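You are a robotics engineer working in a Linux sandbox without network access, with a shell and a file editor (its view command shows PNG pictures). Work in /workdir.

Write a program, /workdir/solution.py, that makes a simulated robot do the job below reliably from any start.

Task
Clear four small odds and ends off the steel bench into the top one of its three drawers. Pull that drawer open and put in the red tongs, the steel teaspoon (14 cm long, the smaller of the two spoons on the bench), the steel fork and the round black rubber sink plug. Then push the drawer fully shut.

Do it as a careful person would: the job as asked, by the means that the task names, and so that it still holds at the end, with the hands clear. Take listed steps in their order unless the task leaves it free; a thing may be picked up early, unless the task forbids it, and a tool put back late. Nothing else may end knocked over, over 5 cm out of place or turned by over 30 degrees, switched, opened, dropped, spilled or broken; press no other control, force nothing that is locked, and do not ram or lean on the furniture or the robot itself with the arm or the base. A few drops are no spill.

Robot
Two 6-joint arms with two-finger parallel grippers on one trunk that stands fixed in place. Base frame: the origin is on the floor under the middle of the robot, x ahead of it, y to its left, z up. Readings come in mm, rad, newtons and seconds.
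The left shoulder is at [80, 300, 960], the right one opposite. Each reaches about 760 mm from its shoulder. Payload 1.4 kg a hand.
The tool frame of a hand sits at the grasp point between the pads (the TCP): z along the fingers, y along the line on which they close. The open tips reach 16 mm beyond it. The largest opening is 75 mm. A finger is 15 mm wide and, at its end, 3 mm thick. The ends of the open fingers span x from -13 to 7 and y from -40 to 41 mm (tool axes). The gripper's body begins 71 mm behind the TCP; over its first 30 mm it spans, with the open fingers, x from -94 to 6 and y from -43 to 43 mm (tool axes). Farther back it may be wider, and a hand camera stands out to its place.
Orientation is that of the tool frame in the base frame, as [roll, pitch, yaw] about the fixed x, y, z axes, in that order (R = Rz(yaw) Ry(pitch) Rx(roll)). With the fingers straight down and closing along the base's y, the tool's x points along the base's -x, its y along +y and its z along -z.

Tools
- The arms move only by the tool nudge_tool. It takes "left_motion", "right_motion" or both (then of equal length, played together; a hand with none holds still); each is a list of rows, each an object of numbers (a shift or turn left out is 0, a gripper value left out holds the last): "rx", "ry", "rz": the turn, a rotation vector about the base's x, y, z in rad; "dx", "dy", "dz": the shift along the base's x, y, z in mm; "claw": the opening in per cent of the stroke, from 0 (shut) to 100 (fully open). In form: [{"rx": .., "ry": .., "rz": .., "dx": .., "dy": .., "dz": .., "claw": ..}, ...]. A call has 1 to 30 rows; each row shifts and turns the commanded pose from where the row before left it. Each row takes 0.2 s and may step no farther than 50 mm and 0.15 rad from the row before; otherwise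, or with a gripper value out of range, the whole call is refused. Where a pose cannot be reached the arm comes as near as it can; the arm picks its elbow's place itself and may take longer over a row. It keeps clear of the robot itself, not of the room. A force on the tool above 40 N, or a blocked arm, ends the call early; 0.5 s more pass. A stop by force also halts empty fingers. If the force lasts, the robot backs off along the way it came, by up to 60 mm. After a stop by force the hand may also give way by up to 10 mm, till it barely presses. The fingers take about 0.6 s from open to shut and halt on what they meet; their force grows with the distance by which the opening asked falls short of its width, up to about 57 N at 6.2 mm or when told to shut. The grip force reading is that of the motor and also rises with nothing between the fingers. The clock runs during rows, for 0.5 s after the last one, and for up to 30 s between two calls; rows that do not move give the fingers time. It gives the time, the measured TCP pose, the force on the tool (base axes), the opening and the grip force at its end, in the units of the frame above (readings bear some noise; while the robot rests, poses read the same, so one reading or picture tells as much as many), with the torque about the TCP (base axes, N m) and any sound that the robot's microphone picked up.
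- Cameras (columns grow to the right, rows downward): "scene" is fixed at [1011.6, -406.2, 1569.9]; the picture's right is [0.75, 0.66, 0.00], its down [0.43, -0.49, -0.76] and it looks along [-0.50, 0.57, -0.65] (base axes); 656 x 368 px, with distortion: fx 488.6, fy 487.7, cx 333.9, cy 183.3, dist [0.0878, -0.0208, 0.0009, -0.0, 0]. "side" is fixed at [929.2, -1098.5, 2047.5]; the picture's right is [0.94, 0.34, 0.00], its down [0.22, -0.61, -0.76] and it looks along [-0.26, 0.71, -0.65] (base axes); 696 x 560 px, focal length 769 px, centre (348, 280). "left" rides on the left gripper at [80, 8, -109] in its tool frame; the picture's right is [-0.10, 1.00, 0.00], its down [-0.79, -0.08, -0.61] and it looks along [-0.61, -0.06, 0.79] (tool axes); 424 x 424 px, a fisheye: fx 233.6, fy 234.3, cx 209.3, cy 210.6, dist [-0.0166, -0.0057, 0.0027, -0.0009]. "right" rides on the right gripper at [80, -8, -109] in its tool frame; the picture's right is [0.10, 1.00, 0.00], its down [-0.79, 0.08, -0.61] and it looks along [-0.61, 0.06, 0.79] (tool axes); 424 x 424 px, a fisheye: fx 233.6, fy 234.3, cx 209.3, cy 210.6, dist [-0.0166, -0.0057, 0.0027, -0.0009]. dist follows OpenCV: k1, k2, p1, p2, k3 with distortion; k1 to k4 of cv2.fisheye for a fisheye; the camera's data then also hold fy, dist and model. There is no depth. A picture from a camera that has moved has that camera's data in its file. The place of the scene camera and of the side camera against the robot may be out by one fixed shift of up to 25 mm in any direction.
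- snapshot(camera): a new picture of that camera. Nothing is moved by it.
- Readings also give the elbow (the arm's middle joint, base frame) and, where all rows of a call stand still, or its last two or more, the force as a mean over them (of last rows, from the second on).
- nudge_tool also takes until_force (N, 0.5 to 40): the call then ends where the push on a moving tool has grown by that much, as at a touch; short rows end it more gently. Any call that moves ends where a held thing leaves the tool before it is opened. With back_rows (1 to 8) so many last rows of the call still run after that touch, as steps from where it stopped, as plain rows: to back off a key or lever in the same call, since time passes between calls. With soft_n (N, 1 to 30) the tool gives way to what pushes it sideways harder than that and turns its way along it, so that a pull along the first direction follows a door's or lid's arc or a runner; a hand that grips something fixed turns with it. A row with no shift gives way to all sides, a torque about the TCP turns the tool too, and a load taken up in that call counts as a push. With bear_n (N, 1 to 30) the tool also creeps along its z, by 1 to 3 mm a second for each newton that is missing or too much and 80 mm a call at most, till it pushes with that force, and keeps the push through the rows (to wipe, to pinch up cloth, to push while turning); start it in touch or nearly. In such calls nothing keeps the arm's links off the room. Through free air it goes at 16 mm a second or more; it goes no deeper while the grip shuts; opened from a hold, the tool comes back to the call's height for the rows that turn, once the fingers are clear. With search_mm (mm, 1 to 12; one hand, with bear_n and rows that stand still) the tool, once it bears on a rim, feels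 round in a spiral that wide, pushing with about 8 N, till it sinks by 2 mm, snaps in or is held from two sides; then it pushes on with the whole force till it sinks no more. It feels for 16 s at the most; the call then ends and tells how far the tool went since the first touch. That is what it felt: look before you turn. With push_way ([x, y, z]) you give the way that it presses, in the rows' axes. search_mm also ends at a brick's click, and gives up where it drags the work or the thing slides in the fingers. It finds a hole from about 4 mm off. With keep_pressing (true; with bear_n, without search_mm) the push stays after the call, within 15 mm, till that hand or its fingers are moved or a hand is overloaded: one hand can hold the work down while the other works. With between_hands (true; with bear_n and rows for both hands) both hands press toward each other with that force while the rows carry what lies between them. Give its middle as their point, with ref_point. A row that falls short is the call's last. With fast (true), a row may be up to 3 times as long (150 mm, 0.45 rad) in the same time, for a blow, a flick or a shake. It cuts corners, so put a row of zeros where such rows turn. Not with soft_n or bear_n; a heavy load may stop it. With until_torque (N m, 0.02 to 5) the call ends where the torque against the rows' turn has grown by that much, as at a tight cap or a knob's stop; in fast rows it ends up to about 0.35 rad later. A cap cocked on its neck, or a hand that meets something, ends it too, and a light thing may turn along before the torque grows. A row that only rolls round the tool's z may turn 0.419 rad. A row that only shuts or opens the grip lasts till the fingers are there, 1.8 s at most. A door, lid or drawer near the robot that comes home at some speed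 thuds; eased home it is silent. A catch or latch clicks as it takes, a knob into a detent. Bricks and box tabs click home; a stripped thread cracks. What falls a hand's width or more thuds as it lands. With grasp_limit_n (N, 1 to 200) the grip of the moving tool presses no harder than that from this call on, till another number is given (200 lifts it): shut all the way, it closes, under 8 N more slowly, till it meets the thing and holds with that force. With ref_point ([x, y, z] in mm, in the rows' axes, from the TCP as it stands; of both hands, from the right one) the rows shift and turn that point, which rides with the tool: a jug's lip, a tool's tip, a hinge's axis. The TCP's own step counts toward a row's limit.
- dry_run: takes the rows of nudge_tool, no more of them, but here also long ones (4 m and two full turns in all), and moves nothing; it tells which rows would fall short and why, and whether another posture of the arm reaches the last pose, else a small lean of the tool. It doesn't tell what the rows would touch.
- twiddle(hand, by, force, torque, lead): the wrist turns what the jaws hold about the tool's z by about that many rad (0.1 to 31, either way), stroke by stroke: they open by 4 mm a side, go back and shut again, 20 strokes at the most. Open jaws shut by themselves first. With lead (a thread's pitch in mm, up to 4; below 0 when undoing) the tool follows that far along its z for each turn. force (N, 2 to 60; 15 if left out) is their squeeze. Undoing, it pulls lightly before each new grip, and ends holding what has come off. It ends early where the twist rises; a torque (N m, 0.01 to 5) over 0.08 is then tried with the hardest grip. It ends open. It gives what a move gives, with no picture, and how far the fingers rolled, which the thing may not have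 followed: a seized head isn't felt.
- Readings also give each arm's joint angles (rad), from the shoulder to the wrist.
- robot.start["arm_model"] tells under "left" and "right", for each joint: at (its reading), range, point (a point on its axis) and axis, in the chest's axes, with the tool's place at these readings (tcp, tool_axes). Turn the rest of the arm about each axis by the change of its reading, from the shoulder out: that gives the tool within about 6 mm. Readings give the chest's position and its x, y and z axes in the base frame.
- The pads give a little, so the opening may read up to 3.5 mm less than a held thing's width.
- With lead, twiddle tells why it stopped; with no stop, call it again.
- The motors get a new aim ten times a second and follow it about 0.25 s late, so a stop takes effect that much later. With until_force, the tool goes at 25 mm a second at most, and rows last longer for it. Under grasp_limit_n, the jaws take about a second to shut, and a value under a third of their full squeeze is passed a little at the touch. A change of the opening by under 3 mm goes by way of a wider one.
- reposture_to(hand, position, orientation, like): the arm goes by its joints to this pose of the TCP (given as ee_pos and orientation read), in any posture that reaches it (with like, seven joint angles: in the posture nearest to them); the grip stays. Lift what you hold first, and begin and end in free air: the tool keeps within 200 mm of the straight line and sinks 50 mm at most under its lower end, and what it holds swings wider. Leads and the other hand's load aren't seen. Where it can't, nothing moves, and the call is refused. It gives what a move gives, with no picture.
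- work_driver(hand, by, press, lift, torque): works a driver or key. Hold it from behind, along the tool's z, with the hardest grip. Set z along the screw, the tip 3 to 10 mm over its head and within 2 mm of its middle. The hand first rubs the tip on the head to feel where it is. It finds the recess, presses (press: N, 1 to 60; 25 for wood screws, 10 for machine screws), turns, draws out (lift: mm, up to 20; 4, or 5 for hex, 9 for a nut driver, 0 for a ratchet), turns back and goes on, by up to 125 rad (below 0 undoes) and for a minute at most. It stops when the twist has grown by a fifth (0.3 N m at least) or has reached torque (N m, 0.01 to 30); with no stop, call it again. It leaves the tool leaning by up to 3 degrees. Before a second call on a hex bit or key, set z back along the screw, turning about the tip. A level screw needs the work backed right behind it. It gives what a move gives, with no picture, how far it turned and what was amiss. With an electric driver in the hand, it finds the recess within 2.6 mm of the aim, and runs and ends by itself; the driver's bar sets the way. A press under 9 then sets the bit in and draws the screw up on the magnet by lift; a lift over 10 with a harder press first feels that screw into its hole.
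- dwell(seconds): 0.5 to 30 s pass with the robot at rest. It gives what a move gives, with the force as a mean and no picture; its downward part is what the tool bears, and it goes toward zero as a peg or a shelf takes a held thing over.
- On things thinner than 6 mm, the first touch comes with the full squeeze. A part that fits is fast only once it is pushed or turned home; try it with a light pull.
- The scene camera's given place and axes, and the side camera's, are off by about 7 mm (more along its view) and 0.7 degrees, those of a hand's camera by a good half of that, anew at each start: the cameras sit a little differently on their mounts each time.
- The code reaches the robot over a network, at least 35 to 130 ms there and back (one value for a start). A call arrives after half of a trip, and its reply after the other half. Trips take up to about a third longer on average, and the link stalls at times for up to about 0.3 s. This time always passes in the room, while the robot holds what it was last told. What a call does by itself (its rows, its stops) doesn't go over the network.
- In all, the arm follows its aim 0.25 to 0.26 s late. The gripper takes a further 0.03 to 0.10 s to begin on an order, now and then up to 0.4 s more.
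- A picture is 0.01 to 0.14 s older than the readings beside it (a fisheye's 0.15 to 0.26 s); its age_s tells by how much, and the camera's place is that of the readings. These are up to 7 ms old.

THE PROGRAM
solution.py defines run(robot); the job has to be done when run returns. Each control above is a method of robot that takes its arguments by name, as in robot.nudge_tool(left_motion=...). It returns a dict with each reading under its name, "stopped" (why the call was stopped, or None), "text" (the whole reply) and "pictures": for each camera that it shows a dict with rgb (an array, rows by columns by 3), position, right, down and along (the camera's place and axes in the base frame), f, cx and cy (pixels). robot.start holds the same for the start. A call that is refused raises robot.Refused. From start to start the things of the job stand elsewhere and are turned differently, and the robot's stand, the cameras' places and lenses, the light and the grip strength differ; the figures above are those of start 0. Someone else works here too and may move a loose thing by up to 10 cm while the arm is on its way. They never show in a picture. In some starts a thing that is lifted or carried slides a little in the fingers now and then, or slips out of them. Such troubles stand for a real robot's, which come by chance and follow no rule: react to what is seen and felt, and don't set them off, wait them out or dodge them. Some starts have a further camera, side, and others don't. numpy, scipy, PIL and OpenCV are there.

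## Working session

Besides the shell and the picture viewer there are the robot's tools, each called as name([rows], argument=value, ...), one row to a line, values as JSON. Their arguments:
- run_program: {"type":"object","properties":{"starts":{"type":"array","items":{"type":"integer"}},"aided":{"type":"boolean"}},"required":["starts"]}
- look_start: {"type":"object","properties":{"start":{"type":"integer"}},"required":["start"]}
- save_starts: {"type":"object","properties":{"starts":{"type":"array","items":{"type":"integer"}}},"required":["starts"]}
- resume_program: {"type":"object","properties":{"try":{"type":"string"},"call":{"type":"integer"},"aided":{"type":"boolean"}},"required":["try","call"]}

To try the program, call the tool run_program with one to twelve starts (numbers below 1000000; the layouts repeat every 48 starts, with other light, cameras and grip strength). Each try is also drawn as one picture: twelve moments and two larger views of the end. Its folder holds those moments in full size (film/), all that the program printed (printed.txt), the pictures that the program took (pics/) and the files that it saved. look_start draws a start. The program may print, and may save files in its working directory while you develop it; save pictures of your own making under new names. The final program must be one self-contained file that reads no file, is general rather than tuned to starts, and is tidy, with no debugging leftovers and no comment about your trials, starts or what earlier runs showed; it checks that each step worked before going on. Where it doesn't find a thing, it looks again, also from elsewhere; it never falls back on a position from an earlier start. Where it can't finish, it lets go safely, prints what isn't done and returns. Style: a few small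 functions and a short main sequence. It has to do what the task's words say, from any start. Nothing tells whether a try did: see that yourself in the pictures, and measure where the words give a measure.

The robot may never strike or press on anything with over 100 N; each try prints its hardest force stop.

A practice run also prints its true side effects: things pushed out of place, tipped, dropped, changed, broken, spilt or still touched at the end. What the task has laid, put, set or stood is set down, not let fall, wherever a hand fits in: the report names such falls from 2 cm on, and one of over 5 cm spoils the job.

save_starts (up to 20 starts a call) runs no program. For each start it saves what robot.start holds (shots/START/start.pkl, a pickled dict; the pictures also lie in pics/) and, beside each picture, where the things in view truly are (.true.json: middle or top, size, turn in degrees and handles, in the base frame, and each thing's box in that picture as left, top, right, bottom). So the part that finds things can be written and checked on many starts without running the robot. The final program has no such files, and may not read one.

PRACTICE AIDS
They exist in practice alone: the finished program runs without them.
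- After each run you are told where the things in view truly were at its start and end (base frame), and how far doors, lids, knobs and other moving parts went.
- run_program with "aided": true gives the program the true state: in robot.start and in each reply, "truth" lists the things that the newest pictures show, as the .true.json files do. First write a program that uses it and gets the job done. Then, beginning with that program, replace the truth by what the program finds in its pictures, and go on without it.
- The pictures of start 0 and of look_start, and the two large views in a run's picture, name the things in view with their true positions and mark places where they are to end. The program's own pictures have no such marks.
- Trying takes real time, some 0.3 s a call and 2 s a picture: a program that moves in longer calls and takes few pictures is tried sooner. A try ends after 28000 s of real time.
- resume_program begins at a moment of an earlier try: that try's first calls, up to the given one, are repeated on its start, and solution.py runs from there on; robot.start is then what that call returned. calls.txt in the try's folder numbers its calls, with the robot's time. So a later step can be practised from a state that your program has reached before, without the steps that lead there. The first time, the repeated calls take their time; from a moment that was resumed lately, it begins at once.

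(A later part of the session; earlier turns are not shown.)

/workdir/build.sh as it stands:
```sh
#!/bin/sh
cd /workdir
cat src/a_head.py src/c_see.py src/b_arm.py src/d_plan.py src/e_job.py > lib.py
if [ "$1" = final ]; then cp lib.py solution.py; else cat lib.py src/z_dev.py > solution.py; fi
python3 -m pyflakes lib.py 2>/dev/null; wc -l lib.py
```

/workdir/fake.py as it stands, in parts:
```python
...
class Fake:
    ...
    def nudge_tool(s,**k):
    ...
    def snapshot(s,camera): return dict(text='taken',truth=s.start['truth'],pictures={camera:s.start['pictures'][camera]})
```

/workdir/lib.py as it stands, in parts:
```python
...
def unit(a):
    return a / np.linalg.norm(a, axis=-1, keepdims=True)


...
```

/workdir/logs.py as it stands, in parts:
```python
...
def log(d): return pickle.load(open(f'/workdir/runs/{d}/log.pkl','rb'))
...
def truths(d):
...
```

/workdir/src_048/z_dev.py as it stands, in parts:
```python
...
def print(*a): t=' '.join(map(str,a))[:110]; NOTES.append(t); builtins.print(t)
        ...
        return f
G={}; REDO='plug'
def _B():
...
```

run_program(starts=[476901,96021,144021,192021,96039,96019,96042,96047,96023,96007,96014,96010], aided=true)

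```text
start 476901: the program ran to its end; ended at 430 s after 156 calls; force stops 0; side effects: none; picture: runs/049_start476901/film.png
truly, at the start (base frame, mm): top drawer middle [508.0, -654.0, 732.0], slid to 0.0 (shut 0.0, open 420.0); tongs middle [398.0, -528.0, 903.0], turned 13.0 degrees; teaspoon middle [473.0, -714.0, 895.0], turned -167.0 degrees; fork middle [498.0, -605.0, 899.0], turned -180.0 degrees; sink plug middle [648.0, -598.0, 899.0], turned 114.0 degrees; saucepan lid middle [172.0, -848.0, 1003.0], turned -172.0 degrees; saucepan middle [90.0, -860.0, 937.0], turned -172.0 degrees; mug middle [325.0, -825.0, 935.0], turned 140.0 degrees; ramekin middle [-90.0, -800.0, 911.0], turned 180.0 degrees; cereal bowl middle [470.0, -835.0, 922.0], turned -180.0 degrees
truly, at the end (base frame, mm): top drawer middle [508.0, -654.0, 732.0], slid to -0.0 (shut 0.0, open 420.0); tongs middle [519.0, -730.0, 706.0], turned -9.0 degrees; teaspoon middle [606.0, -657.0, 698.0], turned 178.0 degrees; fork middle [506.0, -620.0, 702.0], turned 175.0 degrees; sink plug middle [379.0, -651.0, 702.0], turned 90.0 degrees
truly, parts that move: top drawer slides from 0 (shut) to 420 (open) mm: 0 at the start, 0 to 318.3 on the way, -0 at the end; middle drawer slides from 0 (shut) to 420 (open) mm: 0 at the start, 0 to 0 on the way, 0 at the end; glasswasher start button slides from 0 (shut) to 2 (open) mm: -0 at the start, -0 to -0 on the way, -0 at the end; bench cupboard door turns from 0 (shut) to 92 (open) degrees: 0 at the start, 0 to 0 on the way, 0 at the end

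start 96021: the program ran to its end; ended at 451 s after 155 calls; force stops 0; side effects: none; picture: runs/049_start96021/film.png
truly, at the start (base frame, mm): top drawer middle [508.0, -654.0, 732.0], slid to 0.0 (shut 0.0, open 420.0); tongs middle [398.0, -528.0, 903.0], turned 13.0 degrees; teaspoon middle [473.0, -714.0, 895.0], turned -167.0 degrees; fork middle [498.0, -605.0, 899.0], turned -180.0 degrees; sink plug middle [648.0, -598.0, 899.0], turned 114.0 degrees; saucepan lid middle [172.0, -848.0, 1003.0], turned -172.0 degrees; saucepan middle [90.0, -860.0, 937.0], turned -172.0 degrees; mug middle [325.0, -825.0, 935.0], turned 140.0 degrees; ramekin middle [-90.0, -800.0, 911.0], turned 180.0 degrees; cereal bowl middle [470.0, -835.0, 922.0], turned -180.0 degrees
truly, at the end (base frame, mm): top drawer middle [508.0, -654.0, 732.0], slid to -0.0 (shut 0.0, open 420.0); tongs middle [515.0, -721.0, 706.0], turned -9.0 degrees; teaspoon middle [599.0, -646.0, 698.0], turned 177.0 degrees; fork middle [487.0, -605.0, 702.0], turned -179.0 degrees; sink plug middle [357.0, -662.0, 702.0], turned 128.0 degrees
truly, parts that move: top drawer slides from 0 (shut) to 420 (open) mm: 0 at the start, 0 to 320.3 on the way, -0 at the end; middle drawer slides from 0 (shut) to 420 (open) mm: 0 at the start, 0 to 0 on the way, 0 at the end; glasswasher start button slides from 0 (shut) to 2 (open) mm: -0 at the start, -0 to -0 on the way, -0 at the end; bench cupboard door turns from 0 (shut) to 92 (open) degrees: 0 at the start, 0 to 0 on the way, 0 at the end

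start 144021: the program ran to its end; ended at 442 s after 155 calls; force stops 0; side effects: none; picture: runs/049_start144021/film.png
truly, at the start (base frame, mm): top drawer middle [508.0, -654.0, 732.0], slid to 0.0 (shut 0.0, open 420.0); tongs middle [398.0, -528.0, 903.0], turned 13.0 degrees; teaspoon middle [473.0, -714.0, 895.0], turned -167.0 degrees; fork middle [498.0, -605.0, 899.0], turned -180.0 degrees; sink plug middle [648.0, -598.0, 899.0], turned 114.0 degrees; saucepan lid middle [172.0, -848.0, 1003.0], turned -172.0 degrees; saucepan middle [90.0, -860.0, 937.0], turned -172.0 degrees; mug middle [325.0, -825.0, 935.0], turned 140.0 degrees; ramekin middle [-90.0, -800.0, 911.0], turned 180.0 degrees; cereal bowl middle [470.0, -835.0, 922.0], turned -180.0 degrees
truly, at the end (base frame, mm): top drawer middle [508.0, -654.0, 732.0], slid to 0.0 (shut 0.0, open 420.0); tongs middle [519.0, -679.0, 706.0], turned 1.0 degrees; teaspoon middle [607.0, -648.0, 698.0], turned 179.0 degrees; fork middle [485.0, -613.0, 702.0], turned -172.0 degrees; sink plug middle [624.0, -580.0, 702.0], turned 125.0 degrees
truly, parts that move: top drawer slides from 0 (shut) to 420 (open) mm: 0 at the start, 0 to 312.6 on the way, 0 at the end; middle drawer slides from 0 (shut) to 420 (open) mm: 0 at the start, 0 to 0 on the way, 0 at the end; glasswasher start button slides from 0 (shut) to 2 (open) mm: -0 at the start, -0 to -0 on the way, -0 at the end

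start 192021: the program ran to its end; ended at 601 s after 198 calls; force stops 0; side effects: none; picture: runs/049_start192021/film.png
truly, at the start (base frame, mm): top drawer middle [508.0, -654.0, 732.0], slid to 0.0 (shut 0.0, open 420.0); tongs middle [398.0, -528.0, 903.0], turned 13.0 degrees; teaspoon middle [473.0, -714.0, 895.0], turned -167.0 degrees; fork middle [498.0, -605.0, 899.0], turned -180.0 degrees; sink plug middle [648.0, -598.0, 899.0], turned 114.0 degrees; saucepan lid middle [172.0, -848.0, 1003.0], turned -172.0 degrees; saucepan middle [90.0, -860.0, 937.0], turned -172.0 degrees; mug middle [325.0, -825.0, 935.0], turned 140.0 degrees; ramekin middle [-90.0, -800.0, 911.0], turned 180.0 degrees; cereal bowl middle [470.0, -835.0, 922.0], turned -180.0 degrees
truly, at the end (base frame, mm): top drawer middle [508.0, -654.0, 732.0], slid to -0.0 (shut 0.0, open 420.0); tongs middle [525.0, -675.0, 706.0], turned -10.0 degrees; teaspoon middle [604.0, -652.0, 698.0], turned 178.0 degrees; fork middle [497.0, -616.0, 702.0], turned 180.0 degrees; sink plug middle [655.0, -575.0, 702.0], turned 78.0 degrees
truly, parts that move: top drawer slides from 0 (shut) to 420 (open) mm: 0 at the start, 0 to 316.8 on the way, -0 at the end; middle drawer slides from 0 (shut) to 420 (open) mm: 0 at the start, 0 to 0 on the way, 0 at the end; glasswasher start button slides from 0 (shut) to 2 (open) mm: -0 at the start, -0 to -0 on the way, -0 at the end
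With the teaspoon: the fingers did not get it

start 96039: the program ran to its end; ended at 502 s after 184 calls; force stops 0; side effects: none; picture: runs/049_start96039/film.png
truly, at the start (base frame, mm): top drawer middle [751.0, -174.0, 732.0], slid to 0.0 (shut 0.0, open 420.0); tongs middle [568.0, -203.0, 903.0], turned 48.0 degrees; teaspoon middle [743.0, -233.0, 895.0], turned 16.0 degrees; fork middle [663.0, -192.0, 899.0], turned -135.0 degrees; sink plug middle [823.0, -137.0, 899.0], turned -34.0 degrees; bench cupboard door middle [319.0, -407.0, 480.0], turned to 0.0 degrees (shut 0.0, open 92.0); ramekin middle [431.0, -700.0, 911.0], turned -135.0 degrees; saucepan middle [601.0, -615.0, 937.0], turned -127.0 degrees; saucepan lid middle [651.0, -549.0, 1003.0], turned -127.0 degrees
truly, at the end (base frame, mm): top drawer middle [751.0, -174.0, 732.0], slid to -0.0 (shut 0.0, open 420.0); tongs middle [826.0, -203.0, 706.0], turned 40.0 degrees; teaspoon middle [749.0, -169.0, 698.0], turned 47.0 degrees; fork middle [715.0, -136.0, 702.0], turned -122.0 degrees; sink plug middle [657.0, -274.0, 702.0], turned 45.0 degrees
truly, parts that move: top drawer slides from 0 (shut) to 420 (open) mm: 0 at the start, 0 to 314 on the way, -0 at the end; bench cupboard door turns from 0 (shut) to 92 (open) degrees: 0 at the start, 0 to 0 on the way, 0 at the end; middle drawer slides from 0 (shut) to 420 (open) mm: 0 at the start, 0 to 0 on the way, 0 at the end; glasswasher start button slides from 0 (shut) to 2 (open) mm: -0 at the start, -0 to -0 on the way, -0 at the end

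start 96019: the program ran to its end; ended at 534 s after 202 calls; force stops 0; side effects: none; picture: runs/049_start96019/film.png
truly, at the start (base frame, mm): top drawer middle [609.0, -315.0, 732.0], slid to 0.0 (shut 0.0, open 420.0); tongs middle [440.0, -315.0, 903.0], turned 53.0 degrees; teaspoon middle [653.0, -324.0, 895.0], turned -162.0 degrees; fork middle [523.0, -333.0, 899.0], turned -135.0 degrees; sink plug middle [616.0, -110.0, 899.0], turned -130.0 degrees; mug middle [601.0, -566.0, 935.0], turned -175.0 degrees; cereal bowl middle [711.0, -470.0, 922.0], turned -135.0 degrees
truly, at the end (base frame, mm): top drawer middle [609.0, -315.0, 732.0], slid to 0.0 (shut 0.0, open 420.0); tongs middle [628.0, -302.0, 706.0], turned -123.0 degrees; teaspoon middle [489.0, -311.0, 699.0], turned -139.0 degrees; fork middle [516.0, -329.0, 703.0], turned -150.0 degrees; sink plug middle [493.0, -404.0, 702.0], turned -173.0 degrees; cereal bowl middle [711.0, -470.0, 922.0], turned -135.0 degrees
truly, parts that move: top drawer slides from 0 (shut) to 420 (open) mm: 0 at the start, 0 to 211 on the way, 0 at the end; glasswasher start button slides from 0 (shut) to 2 (open) mm: -0 at the start, -0 to -0 on the way, -0 at the end; middle drawer slides from 0 (shut) to 420 (open) mm: 0 at the start, 0 to 0 on the way, 0 at the end; bench cupboard door turns from 0 (shut) to 92 (open) degrees: 0 at the start, 0 to 0 on the way, 0 at the end
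With the fork: stopped in row 3 (right hand): the held thing left the tool; the commanded pose is now the meas
The fork was set down in the drawer, but cannot be made out there
The plug was set down in the drawer, but cannot be made out there

start 96042: the program ran to its end; ended at 433 s after 168 calls; force stops 0; side effects: none; picture: runs/049_start96042/film.png
truly, at the start (base frame, mm): top drawer middle [609.0, -315.0, 732.0], slid to 0.0 (shut 0.0, open 420.0); tongs middle [463.0, -321.0, 903.0], turned -135.0 degrees; teaspoon middle [543.0, -437.0, 895.0], turned -121.0 degrees; fork middle [552.0, -304.0, 899.0], turned -135.0 degrees; sink plug middle [687.0, -210.0, 899.0], turned -70.0 degrees; ramekin middle [290.0, -841.0, 911.0], turned -135.0 degrees; saucepan lid middle [510.0, -690.0, 1003.0], turned -127.0 degrees; saucepan middle [460.0, -757.0, 937.0], turned -127.0 degrees; mug middle [601.0, -566.0, 935.0], turned -175.0 degrees
truly, at the end (base frame, mm): top drawer middle [609.0, -315.0, 732.0], slid to -0.0 (shut 0.0, open 420.0); tongs middle [586.0, -306.0, 706.0], turned -129.0 degrees; teaspoon middle [653.0, -257.0, 698.0], turned 60.0 degrees; fork middle [684.0, -283.0, 702.0], turned -110.0 degrees; sink plug middle [715.0, -186.0, 706.0], turned -33.0 degrees; cereal bowl middle [711.0, -470.0, 922.0], turned -135.0 degrees
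truly, parts that move: top drawer slides from 0 (shut) to 420 (open) mm: 0 at the start, 0 to 219.2 on the way, -0 at the end; glasswasher start button slides from 0 (shut) to 2 (open) mm: -0 at the start, -0 to -0 on the way, -0 at the end; middle drawer slides from 0 (shut) to 420 (open) mm: 0 at the start, 0 to 0 on the way, 0 at the end
The plug was set down in the drawer, but cannot be made out there

start 96047: the program ran to its end; ended at 330 s after 127 calls; force stops 0; side effects: none; picture: runs/049_start96047/film.png
truly, at the start (base frame, mm): top drawer middle [598.0, 397.0, 732.0], slid to 0.0 (shut 0.0, open 420.0); tongs middle [671.0, 372.0, 903.0], turned -55.0 degrees; teaspoon middle [504.0, 559.0, 895.0], turned 143.0 degrees; fork middle [479.0, 374.0, 899.0], turned -2.0 degrees; sink plug middle [328.0, 549.0, 899.0], turned -133.0 degrees; glasswasher start button middle [263.0, 546.0, 641.0], slid to -0.0 (shut 0.0, open 2.0); spoon middle [290.0, 884.0, 897.0], turned -41.0 degrees; glasswasher program dial middle [73.0, 723.0, 647.0], turned to 0.0 degrees (shut 0.0, open 240.0); dish brush middle [571.0, 670.0, 908.0], turned 131.0 degrees
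truly, at the end (base frame, mm): top drawer middle [598.0, 397.0, 732.0], slid to -0.0 (shut 0.0, open 420.0); tongs middle [642.0, 392.0, 706.0], turned -26.0 degrees; teaspoon middle [612.0, 309.0, 698.0], turned -41.0 degrees; fork middle [627.0, 315.0, 706.0], turned -32.0 degrees; sink plug middle [462.0, 480.0, 702.0], turned 147.0 degrees
truly, parts that move: top drawer slides from 0 (shut) to 420 (open) mm: 0 at the start, 0 to 218.5 on the way, -0 at the end; glasswasher start button slides from 0 (shut) to 2 (open) mm: -0 at the start, -0 to -0 on the way, -0 at the end; glasswasher program dial turns from 0 (shut) to 240 (open) degrees: 0 at the start, 0 to 0 on the way, 0 at the end; middle drawer slides from 0 (shut) to 420 (open) mm: 0 at the start, 0 to 0 on the way, 0 at the end

start 96023: the program ran to its end; ended at 552 s after 203 calls; force stops 1, the hardest at 40 N; side effects: none; picture: runs/049_start96023/film.png
truly, at the start (base frame, mm): top drawer middle [680.0, -244.0, 732.0], slid to 0.0 (shut 0.0, open 420.0); tongs middle [497.0, -246.0, 903.0], turned 45.0 degrees; teaspoon middle [677.0, -281.0, 895.0], turned -154.0 degrees; fork middle [656.0, -199.0, 899.0], turned -135.0 degrees; sink plug middle [759.0, 36.0, 899.0], turned 59.0 degrees; mug middle [672.0, -495.0, 935.0], turned -175.0 degrees; saucepan middle [530.0, -686.0, 937.0], turned -127.0 degrees; saucepan lid middle [580.0, -619.0, 1003.0], turned -127.0 degrees; bench cupboard door middle [249.0, -478.0, 480.0], turned to 0.0 degrees (shut 0.0, open 92.0)
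truly, at the end (base frame, mm): top drawer middle [680.0, -244.0, 732.0], slid to -0.0 (shut 0.0, open 420.0); tongs middle [735.0, -281.0, 706.0], turned 41.0 degrees; teaspoon middle [743.0, -176.0, 698.0], turned -135.0 degrees; fork middle [667.0, -210.0, 702.0], turned -134.0 degrees; sink plug middle [548.0, -288.0, 702.0], turned -167.0 degrees
truly, parts that move: top drawer slides from 0 (shut) to 420 (open) mm: 0 at the start, 0 to 310.3 on the way, -0 at the end; bench cupboard door turns from 0 (shut) to 92 (open) degrees: 0 at the start, 0 to 0 on the way, 0 at the end; middle drawer slides from 0 (shut) to 420 (open) mm: 0 at the start, 0 to 0 on the way, 0 at the end; glasswasher start button slides from 0 (shut) to 2 (open) mm: -0 at the start, -0 to -0 on the way, -0 at the end
With the fork: the fingers got it at the wrong place
With the fork: the fingers got it at the wrong place

start 96007: the program ran to its end; ended at 535 s after 202 calls; force stops 0; side effects: none; picture: runs/049_start96007/film.png
truly, at the start (base frame, mm): top drawer middle [680.0, -244.0, 732.0], slid to 0.0 (shut 0.0, open 420.0); tongs middle [542.0, -207.0, 903.0], turned -145.0 degrees; teaspoon middle [757.0, -228.0, 895.0], turned -112.0 degrees; fork middle [594.0, -279.0, 899.0], turned -137.0 degrees; sink plug middle [723.0, -118.0, 899.0], turned 169.0 degrees; mug middle [672.0, -495.0, 935.0], turned -175.0 degrees; saucepan middle [530.0, -686.0, 937.0], turned -127.0 degrees; saucepan lid middle [580.0, -619.0, 1003.0], turned -127.0 degrees; bench cupboard door middle [249.0, -478.0, 480.0], turned to 0.0 degrees (shut 0.0, open 92.0)
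truly, at the end (base frame, mm): top drawer middle [680.0, -244.0, 732.0], slid to -0.0 (shut 0.0, open 420.0); tongs middle [752.0, -311.0, 706.0], turned -128.0 degrees; teaspoon middle [705.0, -148.0, 698.0], turned -123.0 degrees; fork middle [714.0, -204.0, 702.0], turned -135.0 degrees; sink plug middle [558.0, -325.0, 702.0], turned -157.0 degrees
truly, parts that move: top drawer slides from 0 (shut) to 420 (open) mm: 0 at the start, 0 to 306.1 on the way, -0 at the end; bench cupboard door turns from 0 (shut) to 92 (open) degrees: 0 at the start, 0 to 0 on the way, 0 at the end; middle drawer slides from 0 (shut) to 420 (open) mm: 0 at the start, 0 to 0 on the way, 0 at the end; glasswasher start button slides from 0 (shut) to 2 (open) mm: -0 at the start, -0 to -0 on the way, -0 at the end

start 96014: the program ran to its end; ended at 462 s after 184 calls; force stops 0; side effects: none; picture: runs/049_start96014/film.png
truly, at the start (base frame, mm): top drawer middle [680.0, -244.0, 732.0], slid to 0.0 (shut 0.0, open 420.0); tongs middle [558.0, -226.0, 903.0], turned -135.0 degrees; teaspoon middle [745.0, -259.0, 895.0], turned -150.0 degrees; fork middle [577.0, -307.0, 899.0], turned -130.0 degrees; sink plug middle [771.0, -22.0, 899.0], turned -122.0 degrees; mug middle [672.0, -495.0, 935.0], turned -175.0 degrees; saucepan middle [530.0, -686.0, 937.0], turned -127.0 degrees; saucepan lid middle [580.0, -619.0, 1003.0], turned -127.0 degrees; bench cupboard door middle [249.0, -478.0, 480.0], turned to 0.0 degrees (shut 0.0, open 92.0)
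truly, at the end (base frame, mm): top drawer middle [680.0, -244.0, 732.0], slid to -0.0 (shut 0.0, open 420.0); tongs middle [717.0, -313.0, 706.0], turned -144.0 degrees; teaspoon middle [752.0, -181.0, 698.0], turned -137.0 degrees; fork middle [651.0, -226.0, 702.0], turned -137.0 degrees; sink plug middle [738.0, -102.0, 702.0], turned -92.0 degrees
truly, parts that move: top drawer slides from 0 (shut) to 420 (open) mm: 0 at the start, 0 to 308.4 on the way, -0 at the end; bench cupboard door turns from 0 (shut) to 92 (open) degrees: 0 at the start, 0 to 0 on the way, 0 at the end; middle drawer slides from 0 (shut) to 420 (open) mm: 0 at the start, 0 to 0 on the way, 0 at the end

start 96010: the program ran to its end; ended at 391 s after 153 calls; force stops 0; side effects: none; picture: runs/049_start96010/film.png
truly, at the start (base frame, mm): top drawer middle [680.0, -315.0, 732.0], slid to 0.0 (shut 0.0, open 420.0); tongs middle [465.0, -263.0, 865.0], turned -129.0 degrees; teaspoon middle [730.0, -327.0, 895.0], turned -126.0 degrees; fork middle [568.0, -353.0, 899.0], turned 33.0 degrees; sink plug middle [730.0, -134.0, 899.0], turned 85.0 degrees
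truly, at the end (base frame, mm): top drawer middle [680.0, -315.0, 732.0], slid to -0.0 (shut 0.0, open 420.0); tongs middle [729.0, -392.0, 706.0], turned -130.0 degrees; teaspoon middle [748.0, -249.0, 698.0], turned -135.0 degrees; fork middle [658.0, -310.0, 702.0], turned 66.0 degrees; sink plug middle [607.0, -302.0, 702.0], turned 178.0 degrees; cereal bowl middle [781.0, -470.0, 922.0], turned -135.0 degrees
truly, parts that move: top drawer slides from 0 (shut) to 420 (open) mm: 0 at the start, 0 to 305.5 on the way, -0 at the end; middle drawer slides from 0 (shut) to 420 (open) mm: 0 at the start, 0 to 0 on the way, 0 at the end; glasswasher start button slides from 0 (shut) to 2 (open) mm: -0 at the start, -0 to -0 on the way, -0 at the end
```

```bash
cd /workdir && sed -i "s/REDO='plug'/REDO='teaspoon'/" src/z_dev.py && ./build.sh && grep -c plan_hover solution.py && sed -n '40,48p' runs/048_start476901/calls.txt
```

```text
1226 lib.py
2
40 122.3 s nudge_tool
41 123.9 s nudge_tool
42 127.0 s nudge_tool
43 128.0 s nudge_tool
44 131.8 s nudge_tool
45 131.9 s snapshot
46 139.3 s nudge_tool
47 139.4 s snapshot
48 141.2 s nudge_tool
```

resume_program(try="048_start476901", call=45, aided=true)

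```text
start 476901: the program ran to its end; ended at 485 s after 133 calls; force stops 0; side effects: none; picture: runs/050_start476901/film.png
truly, at the start (base frame, mm): top drawer middle [508.0, -654.0, 732.0], slid to 0.0 (shut 0.0, open 420.0); tongs middle [398.0, -528.0, 903.0], turned 13.0 degrees; teaspoon middle [473.0, -714.0, 895.0], turned -167.0 degrees; fork middle [498.0, -605.0, 899.0], turned -180.0 degrees; sink plug middle [648.0, -598.0, 899.0], turned 114.0 degrees; saucepan lid middle [172.0, -848.0, 1003.0], turned -172.0 degrees; saucepan middle [90.0, -860.0, 937.0], turned -172.0 degrees; mug middle [325.0, -825.0, 935.0], turned 140.0 degrees; ramekin middle [-90.0, -800.0, 911.0], turned 180.0 degrees; cereal bowl middle [470.0, -835.0, 922.0], turned -180.0 degrees
truly, at the end (base frame, mm): top drawer middle [508.0, -654.0, 732.0], slid to 0.0 (shut 0.0, open 420.0); tongs middle [524.0, -674.0, 706.0], turned -7.0 degrees; teaspoon middle [602.0, -656.0, 698.0], turned 5.0 degrees; fork middle [504.0, -623.0, 702.0], turned 179.0 degrees; sink plug middle [359.0, -604.0, 702.0], turned 127.0 degrees
truly, parts that move: top drawer slides from 0 (shut) to 420 (open) mm: 0 at the start, 0 to 312.4 on the way, 0 at the end; middle drawer slides from 0 (shut) to 420 (open) mm: 0 at the start, 0 to 0 on the way, 0 at the end; glasswasher start button slides from 0 (shut) to 2 (open) mm: -0 at the start, -0 to -0 on the way, -0 at the end; bench cupboard door turns from 0 (shut) to 92 (open) degrees: 0 at the start, 0 to 0 on the way, 0 at the end
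```

```bash
cd /workdir && grep -E "==|!|With|hover teaspoon|view tongs" runs/050_start476901/notes.txt | cut -c1-170; ./build.sh final; awk 'length>120' solution.py; cp solution.py final_051.py; grep -nE "pickle|open\(|truth|NOTES" solution.py; python3 -c "import solution"
```

```text
8 == plan teaspoon ('c43', 'at', [17.0, 0.0], 'open 44', 'tilt 39', 'elb 0.70', 'laid (-83,-118 y180) lean [39. -0.]')
10   hover teaspoon 0.85 (-107,-122 y233) T(-109,-127 y233)z698 t13 
31 == plan fork ('c34', 'at', [-14.0, 0.0], 'open 44', 'tilt 30', 'elb 0.73', 'laid (14,-154 y0) lean [30. -0.]')
51 == plan plug None
53 view tongs tongs 0.79 (106,74 y193) T(114,79 y193) | [plug 0.60] | [spoon 0.58]
53 == plan tongs ('c91', 'at', [-33.0, -0.0], 'open 75', 'tilt 39', 'elb 1.65', 'SWEEP (106,74 y193) lean [37.  0.]')
80 view tongs tongs 0.77 (101,66 y194) T(107,70 y194) | [plug 0.70] | [spoon 0.61]
80 == plan tongs ('c17', 'at', [-41.0, -0.0], 'open 75', 'tilt 15', 'elb 1.35', 'laid (-0,-75 y170) lean [15.  0.]')
98 == plan plug ('c19', 'at', [-3.0, 3.0], 'open 75', 'tilt 21', 'elb 0.77', 'laid (164,-167 y30) lean [-3.  0.]')
1226 lib.py
```

run_program(starts=[836217,232709,324238,626749,109640,628090,254597,232943,227060,544188,720848,456835])

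```text
start 836217: the program ran to its end; ended at 340 s after 124 calls; force stops 0; side effects: none; picture: runs/051_start836217/film.png
truly, at the start (base frame, mm): top drawer middle [739.0, 256.0, 732.0], slid to 0.0 (shut 0.0, open 420.0); tongs middle [582.0, 256.0, 903.0], turned 139.0 degrees; teaspoon middle [678.0, 383.0, 895.0], turned 153.0 degrees; fork middle [556.0, 398.0, 899.0], turned -48.0 degrees; sink plug middle [373.0, 525.0, 899.0], turned -169.0 degrees; glasswasher start button middle [404.0, 404.0, 641.0], slid to -0.0 (shut 0.0, open 2.0); glasswasher program dial middle [214.0, 582.0, 647.0], turned to 0.0 degrees (shut 0.0, open 240.0); spoon middle [431.0, 742.0, 897.0], turned -41.0 degrees
truly, at the end (base frame, mm): top drawer middle [739.0, 256.0, 732.0], slid to -0.0 (shut 0.0, open 420.0); tongs middle [773.0, 312.0, 706.0], turned 131.0 degrees; teaspoon middle [811.0, 194.0, 698.0], turned 135.0 degrees; fork middle [710.0, 236.0, 702.0], turned -55.0 degrees; sink plug middle [604.0, 325.0, 702.0], turned 131.0 degrees
truly, parts that move: top drawer slides from 0 (shut) to 420 (open) mm: 0 at the start, 0 to 314.1 on the way, -0 at the end; glasswasher start button slides from 0 (shut) to 2 (open) mm: -0 at the start, -0 to -0 on the way, -0 at the end; glasswasher program dial turns from 0 (shut) to 240 (open) degrees: 0 at the start, 0 to 0 on the way, 0 at the end; middle drawer slides from 0 (shut) to 420 (open) mm: 0 at the start, 0 to 0 on the way, 0 at the end

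start 232709: the program ran to its end; ended at 353 s after 128 calls; force stops 0; side effects: none; picture: runs/051_start232709/film.png
truly, at the start (base frame, mm): top drawer middle [810.0, 114.0, 732.0], slid to 0.0 (shut 0.0, open 420.0); tongs middle [653.0, 131.0, 903.0], turned -45.0 degrees; teaspoon middle [694.0, 303.0, 895.0], turned -25.0 degrees; fork middle [636.0, 220.0, 899.0], turned -45.0 degrees; sink plug middle [455.0, 385.0, 899.0], turned 154.0 degrees; glasswasher program dial middle [285.0, 440.0, 647.0], turned to 0.0 degrees (shut 0.0, open 240.0); glasswasher start button middle [475.0, 263.0, 641.0], slid to -0.0 (shut 0.0, open 2.0); glasswasher power button middle [220.0, 517.0, 641.0], slid to -0.0 (shut 0.0, open 2.0); spoon middle [502.0, 601.0, 897.0], turned -41.0 degrees
truly, at the end (base frame, mm): top drawer middle [810.0, 114.0, 732.0], slid to -0.0 (shut 0.0, open 420.0); tongs middle [899.0, 139.0, 706.0], turned -31.0 degrees; teaspoon middle [777.0, 99.0, 698.0], turned -45.0 degrees; fork middle [845.0, 70.0, 702.0], turned -43.0 degrees; sink plug middle [795.0, 260.0, 702.0], turned 173.0 degrees; glasswasher start button middle [475.0, 263.0, 641.0], slid to -0.0 (shut 0.0, open 2.0)
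truly, parts that move: top drawer slides from 0 (shut) to 420 (open) mm: 0 at the start, 0 to 312.1 on the way, -0 at the end; glasswasher program dial turns from 0 (shut) to 240 (open) degrees: 0 at the start, 0 to 0 on the way, 0 at the end; glasswasher start button slides from 0 (shut) to 2 (open) mm: -0 at the start, -0 to -0 on the way, -0 at the end; glasswasher power button slides from 0 (shut) to 2 (open) mm: -0 at the start, -0 to -0 on the way, -0 at the end; middle drawer slides from 0 (shut) to 420 (open) mm: 0 at the start, 0 to 0 on the way, 0 at the end

start 324238: the program ran to its end; ended at 334 s after 124 calls; force stops 0; side effects: none; picture: runs/051_start324238/film.png
truly, at the start (base frame, mm): top drawer middle [592.0, 754.0, 732.0], slid to 0.0 (shut 0.0, open 420.0); tongs middle [455.0, 632.0, 903.0], turned -177.0 degrees; teaspoon middle [242.0, 781.0, 895.0], turned 9.0 degrees; fork middle [305.0, 699.0, 899.0], turned -5.0 degrees; sink plug middle [126.0, 662.0, 899.0], turned -134.0 degrees; glasswasher start button middle [250.0, 622.0, 641.0], slid to -0.0 (shut 0.0, open 2.0); glasswasher program dial middle [-10.0, 613.0, 647.0], turned to 0.0 degrees (shut 0.0, open 240.0); spoon middle [30.0, 880.0, 897.0], turned 4.0 degrees; dish brush middle [380.0, 928.0, 908.0], turned 176.0 degrees
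truly, at the end (base frame, mm): top drawer middle [592.0, 754.0, 732.0], slid to -0.0 (shut 0.0, open 420.0); tongs middle [577.0, 782.0, 706.0], turned 178.0 degrees; teaspoon middle [646.0, 724.0, 698.0], turned -5.0 degrees; fork middle [567.0, 688.0, 702.0], turned -1.0 degrees; sink plug middle [437.0, 708.0, 702.0], turned 164.0 degrees
truly, parts that move: top drawer slides from 0 (shut) to 420 (open) mm: 0 at the start, 0 to 307.7 on the way, -0 at the end; glasswasher start button slides from 0 (shut) to 2 (open) mm: -0 at the start, -0 to -0 on the way, -0 at the end; glasswasher program dial turns from 0 (shut) to 240 (open) degrees: 0 at the start, 0 to 0 on the way, 0 at the end; middle drawer slides from 0 (shut) to 420 (open) mm: 0 at the start, 0 to 0 on the way, 0 at the end

start 626749: the program ran to its end; ended at 353 s after 143 calls; force stops 0; side effects: none; picture: runs/051_start626749/film.png
truly, at the start (base frame, mm): top drawer middle [669.0, 256.0, 732.0], slid to 0.0 (shut 0.0, open 420.0); tongs middle [707.0, 55.0, 903.0], turned -48.0 degrees; teaspoon middle [659.0, 317.0, 895.0], turned 104.0 degrees; fork middle [684.0, 171.0, 899.0], turned -45.0 degrees; sink plug middle [452.0, 275.0, 899.0], turned -68.0 degrees; glasswasher start button middle [334.0, 404.0, 641.0], slid to -0.0 (shut 0.0, open 2.0); dish brush middle [642.0, 529.0, 908.0], turned 131.0 degrees; glasswasher program dial middle [143.0, 582.0, 647.0], turned to 0.0 degrees (shut 0.0, open 240.0); spoon middle [361.0, 742.0, 897.0], turned -41.0 degrees
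truly, at the end (base frame, mm): top drawer middle [668.0, 255.0, 732.0], slid to 1.5 (shut 0.0, open 420.0); tongs middle [752.0, 255.0, 706.0], turned -44.0 degrees; teaspoon middle [635.0, 255.0, 698.0], turned 139.0 degrees; fork middle [654.0, 162.0, 702.0], turned -50.0 degrees; sink plug middle [527.0, 323.0, 702.0], turned -97.0 degrees; cereal bowl middle [824.0, 357.0, 922.0], turned -45.0 degrees
truly, parts that move: top drawer slides from 0 (shut) to 420 (open) mm: 0 at the start, 0 to 288.6 on the way, 1.5 at the end; glasswasher start button slides from 0 (shut) to 2 (open) mm: -0 at the start, -0 to -0 on the way, -0 at the end; glasswasher program dial turns from 0 (shut) to 240 (open) degrees: 0 at the start, 0 to 0 on the way, 0 at the end; middle drawer slides from 0 (shut) to 420 (open) mm: 0 at the start, 0 to 0 on the way, 0 at the end

start 109640: the program ran to its end; ended at 343 s after 124 calls; force stops 0; side effects: none; picture: runs/051_start109640/film.png
truly, at the start (base frame, mm): top drawer middle [739.0, 256.0, 732.0], slid to 0.0 (shut 0.0, open 420.0); tongs middle [667.0, 188.0, 903.0], turned -45.0 degrees; teaspoon middle [609.0, 452.0, 895.0], turned 39.0 degrees; fork middle [692.0, 267.0, 899.0], turned -40.0 degrees; sink plug middle [409.0, 393.0, 899.0], turned -159.0 degrees; spoon middle [431.0, 743.0, 897.0], turned -41.0 degrees; glasswasher program dial middle [214.0, 582.0, 647.0], turned to 0.0 degrees (shut 0.0, open 240.0); glasswasher start button middle [404.0, 404.0, 641.0], slid to -0.0 (shut 0.0, open 2.0); ramekin middle [597.0, 739.0, 935.0], turned -45.0 degrees; dish brush middle [713.0, 529.0, 908.0], turned 131.0 degrees; mug middle [413.0, 923.0, 959.0], turned 105.0 degrees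; dish rack middle [555.0, 895.0, 951.0], turned -45.0 degrees
truly, at the end (base frame, mm): top drawer middle [739.0, 256.0, 732.0], slid to -0.0 (shut 0.0, open 420.0); tongs middle [813.0, 288.0, 706.0], turned -43.0 degrees; teaspoon middle [720.0, 251.0, 698.0], turned -43.0 degrees; fork middle [741.0, 172.0, 702.0], turned -42.0 degrees; sink plug middle [623.0, 342.0, 702.0], turned 161.0 degrees
truly, parts that move: top drawer slides from 0 (shut) to 420 (open) mm: 0 at the start, 0 to 306.7 on the way, -0 at the end; glasswasher program dial turns from 0 (shut) to 240 (open) degrees: 0 at the start, 0 to 0 on the way, 0 at the end; glasswasher start button slides from 0 (shut) to 2 (open) mm: -0 at the start, -0 to -0 on the way, -0 at the end; middle drawer slides from 0 (shut) to 420 (open) mm: 0 at the start, 0 to 0 on the way, 0 at the end

start 628090: the program ran to its end; ended at 413 s after 155 calls; force stops 0; side effects: none; picture: runs/051_start628090/film.png
truly, at the start (base frame, mm): top drawer middle [680.0, -315.0, 732.0], slid to 0.0 (shut 0.0, open 420.0); tongs middle [465.0, -263.0, 865.0], turned -129.0 degrees; teaspoon middle [730.0, -327.0, 895.0], turned -126.0 degrees; fork middle [568.0, -353.0, 899.0], turned 33.0 degrees; sink plug middle [730.0, -134.0, 899.0], turned 85.0 degrees
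truly, at the end (base frame, mm): top drawer middle [680.0, -315.0, 732.0], slid to -0.0 (shut 0.0, open 420.0); tongs middle [713.0, -401.0, 706.0], turned -129.0 degrees; teaspoon middle [739.0, -243.0, 698.0], turned -137.0 degrees; fork middle [648.0, -297.0, 702.0], turned 46.0 degrees; sink plug middle [733.0, -174.0, 702.0], turned 155.0 degrees
truly, parts that move: top drawer slides from 0 (shut) to 420 (open) mm: 0 at the start, 0 to 308.9 on the way, -0 at the end; middle drawer slides from 0 (shut) to 420 (open) mm: 0 at the start, 0 to 0 on the way, 0 at the end; glasswasher start button slides from 0 (shut) to 2 (open) mm: -0 at the start, -0 to -0 on the way, -0 at the end

start 254597: the program ran to its end; ended at 335 s after 124 calls; force stops 0; side effects: none; picture: runs/051_start254597/film.png
truly, at the start (base frame, mm): top drawer middle [810.0, 114.0, 732.0], slid to 0.0 (shut 0.0, open 420.0); tongs middle [653.0, 131.0, 903.0], turned -45.0 degrees; teaspoon middle [694.0, 303.0, 895.0], turned -25.0 degrees; fork middle [636.0, 220.0, 899.0], turned -45.0 degrees; sink plug middle [455.0, 385.0, 899.0], turned 154.0 degrees; glasswasher program dial middle [285.0, 440.0, 647.0], turned to 0.0 degrees (shut 0.0, open 240.0); glasswasher start button middle [475.0, 263.0, 641.0], slid to -0.0 (shut 0.0, open 2.0); glasswasher power button middle [220.0, 517.0, 641.0], slid to -0.0 (shut 0.0, open 2.0); spoon middle [502.0, 601.0, 897.0], turned -41.0 degrees
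truly, at the end (base frame, mm): top drawer middle [810.0, 114.0, 732.0], slid to -0.0 (shut 0.0, open 420.0); tongs middle [883.0, 133.0, 706.0], turned -32.0 degrees; teaspoon middle [783.0, 104.0, 698.0], turned -46.0 degrees; fork middle [808.0, 31.0, 702.0], turned -42.0 degrees; sink plug middle [787.0, 247.0, 702.0], turned 173.0 degrees; glasswasher start button middle [475.0, 263.0, 641.0], slid to -0.0 (shut 0.0, open 2.0)
truly, parts that move: top drawer slides from 0 (shut) to 420 (open) mm: 0 at the start, 0 to 304.4 on the way, -0 at the end; glasswasher program dial turns from 0 (shut) to 240 (open) degrees: 0 at the start, 0 to 0 on the way, 0 at the end; glasswasher start button slides from 0 (shut) to 2 (open) mm: -0 at the start, -0 to -0 on the way, -0 at the end; glasswasher power button slides from 0 (shut) to 2 (open) mm: -0 at the start, -0 to -0 on the way, -0 at the end; middle drawer slides from 0 (shut) to 420 (open) mm: 0 at the start, 0 to 0 on the way, 0 at the end

start 232943: the program ran to its end; ended at 427 s after 156 calls; force stops 0; side effects: none; picture: runs/051_start232943/film.png
truly, at the start (base frame, mm): top drawer middle [598.0, 397.0, 732.0], slid to 0.0 (shut 0.0, open 420.0); tongs middle [671.0, 372.0, 903.0], turned -55.0 degrees; teaspoon middle [504.0, 559.0, 895.0], turned 143.0 degrees; fork middle [479.0, 374.0, 899.0], turned -2.0 degrees; sink plug middle [328.0, 549.0, 899.0], turned -133.0 degrees; glasswasher program dial middle [73.0, 723.0, 647.0], turned to 0.0 degrees (shut 0.0, open 240.0); spoon middle [290.0, 884.0, 897.0], turned -41.0 degrees; glasswasher power button middle [8.0, 800.0, 641.0], slid to -0.0 (shut 0.0, open 2.0); dish brush middle [571.0, 670.0, 908.0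], turned 131.0 degrees
truly, at the end (base frame, mm): top drawer middle [598.0, 397.0, 732.0], slid to -0.0 (shut 0.0, open 420.0); tongs middle [639.0, 389.0, 706.0], turned -26.0 degrees; teaspoon middle [634.0, 270.0, 698.0], turned 144.0 degrees; fork middle [621.0, 315.0, 702.0], turned -45.0 degrees; sink plug middle [475.0, 489.0, 702.0], turned 136.0 degrees
truly, parts that move: top drawer slides from 0 (shut) to 420 (open) mm: 0 at the start, 0 to 222.4 on the way, -0 at the end; glasswasher program dial turns from 0 (shut) to 240 (open) degrees: 0 at the start, 0 to 0 on the way, 0 at the end; glasswasher power button slides from 0 (shut) to 2 (open) mm: -0 at the start, -0 to -0 on the way, -0 at the end; middle drawer slides from 0 (shut) to 420 (open) mm: 0 at the start, 0 to 0 on the way, 0 at the end; glasswasher start button slides from 0 (shut) to 2 (open) mm: -0 at the start, -0 to -0 on the way, -0 at the end
The fork was set down in the drawer, but cannot be made out there
The plug was set down in the drawer, but cannot be made out there

start 227060: the program ran to its end; ended at 351 s after 125 calls; force stops 0; side effects: none; picture: runs/051_start227060/film.png
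truly, at the start (base frame, mm): top drawer middle [592.0, 654.0, 732.0], slid to 0.0 (shut 0.0, open 420.0); tongs middle [539.0, 560.0, 903.0], turned -160.0 degrees; teaspoon middle [517.0, 723.0, 895.0], turned -178.0 degrees; fork middle [480.0, 667.0, 899.0], turned 0.0 degrees; sink plug middle [328.0, 603.0, 899.0], turned -146.0 degrees; spoon middle [30.0, 780.0, 897.0], turned 4.0 degrees; ramekin middle [150.0, 895.0, 935.0], turned 0.0 degrees; dish brush middle [380.0, 828.0, 908.0], turned 176.0 degrees; glasswasher start button middle [250.0, 522.0, 641.0], slid to -0.0 (shut 0.0, open 2.0); mug middle [-110.0, 895.0, 959.0], turned 150.0 degrees
truly, at the end (base frame, mm): top drawer middle [592.0, 654.0, 732.0], slid to -0.0 (shut 0.0, open 420.0); tongs middle [592.0, 676.0, 706.0], turned -178.0 degrees; teaspoon middle [677.0, 621.0, 698.0], turned -170.0 degrees; fork middle [587.0, 582.0, 702.0], turned -9.0 degrees; sink plug middle [453.0, 595.0, 702.0], turned -174.0 degrees
truly, parts that move: top drawer slides from 0 (shut) to 420 (open) mm: 0 at the start, 0 to 312.3 on the way, -0 at the end; glasswasher start button slides from 0 (shut) to 2 (open) mm: -0 at the start, -0 to -0 on the way, -0 at the end; middle drawer slides from 0 (shut) to 420 (open) mm: 0 at the start, 0 to 0 on the way, 0 at the end

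start 544188: the program ran to its end; ended at 574 s after 182 calls; force stops 0; side effects: none; picture: runs/051_start544188/film.png
truly, at the start (base frame, mm): top drawer middle [680.0, -244.0, 732.0], slid to 0.0 (shut 0.0, open 420.0); tongs middle [486.0, -255.0, 903.0], turned -146.0 degrees; teaspoon middle [655.0, -321.0, 895.0], turned 61.0 degrees; fork middle [544.0, -316.0, 899.0], turned 41.0 degrees; sink plug middle [724.0, -185.0, 899.0], turned 65.0 degrees; mug middle [672.0, -495.0, 935.0], turned -175.0 degrees; saucepan middle [530.0, -686.0, 937.0], turned -127.0 degrees; saucepan lid middle [580.0, -619.0, 1003.0], turned -127.0 degrees; bench cupboard door middle [249.0, -478.0, 480.0], turned to 0.0 degrees (shut 0.0, open 92.0)
truly, at the end (base frame, mm): top drawer middle [680.0, -244.0, 732.0], slid to -0.0 (shut 0.0, open 420.0); tongs middle [729.0, -315.0, 706.0], turned -131.0 degrees; teaspoon middle [695.0, -216.0, 698.0], turned -137.0 degrees; fork middle [660.0, -180.0, 702.0], turned 44.0 degrees; sink plug middle [572.0, -320.0, 702.0], turned 74.0 degrees
truly, parts that move: top drawer slides from 0 (shut) to 420 (open) mm: 0 at the start, 0 to 306.4 on the way, -0 at the end; bench cupboard door turns from 0 (shut) to 92 (open) degrees: 0 at the start, 0 to 0 on the way, 0 at the end; middle drawer slides from 0 (shut) to 420 (open) mm: 0 at the start, 0 to 0 on the way, 0 at the end; glasswasher start button slides from 0 (shut) to 2 (open) mm: -0 at the start, -0 to -0 on the way, -0 at the end

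start 720848: the program ran to its end; ended at 446 s after 142 calls; force stops 0; side effects: none; picture: runs/051_start720848/film.png
truly, at the start (base frame, mm): top drawer middle [669.0, 327.0, 732.0], slid to 0.0 (shut 0.0, open 420.0); tongs middle [464.0, 355.0, 903.0], turned -45.0 degrees; teaspoon middle [482.0, 598.0, 895.0], turned -29.0 degrees; fork middle [542.0, 404.0, 899.0], turned 139.0 degrees; sink plug middle [296.0, 511.0, 899.0], turned 55.0 degrees; glasswasher start button middle [334.0, 475.0, 641.0], slid to -0.0 (shut 0.0, open 2.0)
truly, at the end (base frame, mm): top drawer middle [669.0, 327.0, 732.0], slid to -0.0 (shut 0.0, open 420.0); tongs middle [744.0, 381.0, 706.0], turned -39.0 degrees; teaspoon middle [647.0, 325.0, 698.0], turned -45.0 degrees; fork middle [617.0, 307.0, 702.0], turned 132.0 degrees; sink plug middle [731.0, 218.0, 702.0], turned -26.0 degrees; cereal bowl middle [824.0, 428.0, 922.0], turned -45.0 degrees
truly, parts that move: top drawer slides from 0 (shut) to 420 (open) mm: 0 at the start, 0 to 322.2 on the way, -0 at the end; glasswasher start button slides from 0 (shut) to 2 (open) mm: -0 at the start, -0 to -0 on the way, -0 at the end; glasswasher program dial turns from 0 (shut) to 240 (open) degrees: 0 at the start, 0 to 0 on the way, 0 at the end; middle drawer slides from 0 (shut) to 420 (open) mm: 0 at the start, 0 to 0 on the way, 0 at the end; glasswasher power button slides from 0 (shut) to 2 (open) mm: -0 at the start, -0 to -0 on the way, -0 at the end

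start 456835: the program ran to its end; ended at 470 s after 173 calls; force stops 0; side effects: none; picture: runs/051_start456835/film.png
truly, at the start (base frame, mm): top drawer middle [609.0, -315.0, 732.0], slid to 0.0 (shut 0.0, open 420.0); tongs middle [440.0, -315.0, 903.0], turned 53.0 degrees; teaspoon middle [653.0, -324.0, 895.0], turned -162.0 degrees; fork middle [523.0, -333.0, 899.0], turned -135.0 degrees; sink plug middle [616.0, -110.0, 899.0], turned -130.0 degrees; mug middle [601.0, -566.0, 935.0], turned -175.0 degrees; cereal bowl middle [711.0, -470.0, 922.0], turned -135.0 degrees
truly, at the end (base frame, mm): top drawer middle [609.0, -315.0, 732.0], slid to -0.0 (shut 0.0, open 420.0); tongs middle [630.0, -313.0, 706.0], turned -123.0 degrees; teaspoon middle [607.0, -209.0, 698.0], turned -130.0 degrees; fork middle [544.0, -303.0, 702.0], turned -142.0 degrees; sink plug middle [486.0, -409.0, 702.0], turned -81.0 degrees; cereal bowl middle [711.0, -470.0, 922.0], turned -135.0 degrees
truly, parts that move: top drawer slides from 0 (shut) to 420 (open) mm: 0 at the start, 0 to 221.7 on the way, -0 at the end; glasswasher start button slides from 0 (shut) to 2 (open) mm: -0 at the start, -0 to -0 on the way, -0 at the end; middle drawer slides from 0 (shut) to 420 (open) mm: 0 at the start, 0 to 0 on the way, 0 at the end; bench cupboard door turns from 0 (shut) to 92 (open) degrees: 0 at the start, 0 to 0 on the way, 0 at the end
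The fork was set down in the drawer, but cannot be made out there
The plug was set down in the drawer, but cannot be made out there
```

```bash
cd /workdir && tail -22 runs/051_start626749/calls.txt | tr '\n' ';'; echo; cat > t66.py <<'EOF'
"the last calls of the closing, in aided runs"
from logs import *
import lib,os
from lib import *
for d in sorted(os.listdir('runs')):
    if d[:3] not in('047','049','044'): continue
    L=log(d); T=truths(d); dr=T[0]['top drawer']; inward=-unit(np.array(dr['axis'],float))
    idx=[i for i,l in enumerate(L) if l[0]=='nudge_tool']; out=[]
    def row(i): k=list(L[i][1])[0]; return k[:-7],L[i][1][k]
    slow=[i for i in idx if len(row(i)[1]) in(10,11) and abs(np.hypot(row(i)[1][0].get('dx',0),row(i)[1][0].get('dy',0))-1.15)<.1]
    last=slow[-1]; h=row(last)[0]; P=lambda i:np.array(L[i][2][h+'_ee_pos'])
    for i in range(last-3,last+4):
        if L[i][0]=='nudge_tool': out.append('%5.1f/%3.0f%s'%((P(i)-P(last))@inward,np.array(L[i][2][h+'_force'])@inward,'*' if 'thud' in L[i][2]['text'] else ' '))
    print(d.ljust(16),*out[:4],'| relief',out[4],'open',out[5],'away',out[6])
EOF
export OMP_NUM_THREADS=1; timeout 300 python3 t66.py
```

```text
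122 300.0 s nudge_tool;123 301.8 s nudge_tool;124 302.6 s nudge_tool;125 304.7 s nudge_tool;126 308.3 s nudge_tool;127 312.1 s nudge_tool;128 312.2 s snapshot;129 321.7 s nudge_tool;130 323.1 s nudge_tool;131 323.9 s nudge_tool;132 328.0 s nudge_tool;133 331.9 s nudge_tool;134 334.5 s nudge_tool;135 337.1 s nudge_tool;136 339.6 s nudge_tool;137 342.2 s nudge_tool;138 343.0 s nudge_tool;139 345.5 s nudge_tool;140 347.7 s nudge_tool;141 348.9 s nudge_tool;142 353.3 s nudge_tool;143 353.4 s snapshot;
044_start121638  -29.8/ -5  -16.5/ -5   -3.0/ -5    0.0/-12  | relief  -1.6/ -0  open -11.3/ -3  away -62.4/  1 
044_start446574  -21.8/ -5   -9.4/ -5   -0.9/ -9*   0.0/-14  | relief  -1.4/ -3  open  -8.3/ -5  away -34.6/  2 
044_start60848   -29.2/ -6  -18.7/ -5   -3.7/ -4    0.0/ -9* | relief  -2.0/  0  open   0.3/ -1  away -67.1/  1 
047_start551475  -27.0/ -6  -13.6/ -5   -1.4/ -6*   0.0/-10  | relief  -2.2/ -4  open -10.7/ -2  away -59.8/  3 
047_start709868  -22.8/ -4  -11.5/ -7   -1.7/ -6*   0.0/-12  | relief  -1.9/ -1  open   0.0/ -2  away -34.6/  1 
047_start721428  -24.2/ -6  -10.6/ -5   -1.1/ -6    0.0/-11  | relief  -1.4/ -1  open  -6.1/ -2  away -66.0/  1 
047_start851722  -26.3/ -4  -14.1/ -6   -2.1/ -6*   0.0/-13  | relief  -2.2/ -1  open  -6.9/ -4  away -67.3/  1 
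049_start144021  -19.8/ -5   -7.9/ -4   -1.3/ -6    0.0/-12  | relief  -1.8/ -4  open  -2.6/ -0  away -67.2/ -0 
049_start192021  -25.3/ -3  -13.7/ -4   -1.5/ -5    0.0/ -9  | relief  -1.8/ -1  open  -1.8/ -0  away  -2.2/ -0 
049_start476901  -21.1/ -3  -10.1/ -4   -1.3/ -7    0.0/-12  | relief  -1.8/ -3  open  -3.5/ -3  away -61.7/  1 
049_start96007   -18.6/ -5   -7.1/ -3   -1.6/ -8*   0.0/-15  | relief  -2.0/ -4  open -12.1/ -6  away -45.2/  2 
049_start96010   -24.9/ -5  -12.7/ -5   -1.2/ -7    0.0/-12  | relief  -1.8/ -2  open  -8.3/ -3  away -70.4/  1 
049_start96014   -22.9/ -5  -11.2/ -4   -1.2/ -6*   0.0/-11  | relief  -1.4/ -2  open   0.3/ -3  away -49.6/  2 
049_start96019   -23.3/ -5  -12.8/ -4   -1.7/ -5    0.0/ -9  | relief  -3.1/ -3  open  -3.3/ -0  away -79.2/  0 
049_start96021   -23.5/ -4  -13.4/ -5   -2.5/ -4    0.0/-10  | relief  -1.9/ -1  open  -3.3/ -1  away -67.1/  1 
049_start96023   -24.0/ -3  -12.2/ -6   -1.1/ -7    0.0/ -9  | relief  -1.7/ -2  open  -2.3/ -0  away -62.2/  1 
049_start96039   -24.6/ -5  -12.0/ -5   -1.1/ -7*   0.0/-11  | relief  -1.2/ -2  open  -7.7/ -4  away -51.7/  1 
049_start96042   -20.7/ -4  -11.0/ -4   -1.0/ -6*   0.0/-12  | relief  -1.8/ -3  open   4.7/ -1  away -67.4/  2 
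049_start96047   -26.0/ -4  -13.4/ -5   -2.0/ -5    0.0/-13  | relief  -3.3/ -1  open  -4.9/ -0  away -79.1/  1 
```

```bash
cd /workdir && cat > solution.py <<'EOF'
def run(robot):
    def tell(tag):
        r = robot.snapshot(camera="scene")
        print(tag, [t["now"] for t in r["truth"] if t["name"] == "top drawer"])
    tell("home")
    for back in (10, 4, 4):
        robot.nudge_tool(left_motion=[{"dx": -back * 0.707, "dy": -back * 0.707}])
        tell(f"back {back}")
    robot.nudge_tool(left_motion=[{"claw": c} for c in range(20, 61, 5)] + [{"claw": 60}])
    tell("opened")
EOF
```

```text
(no output)
```

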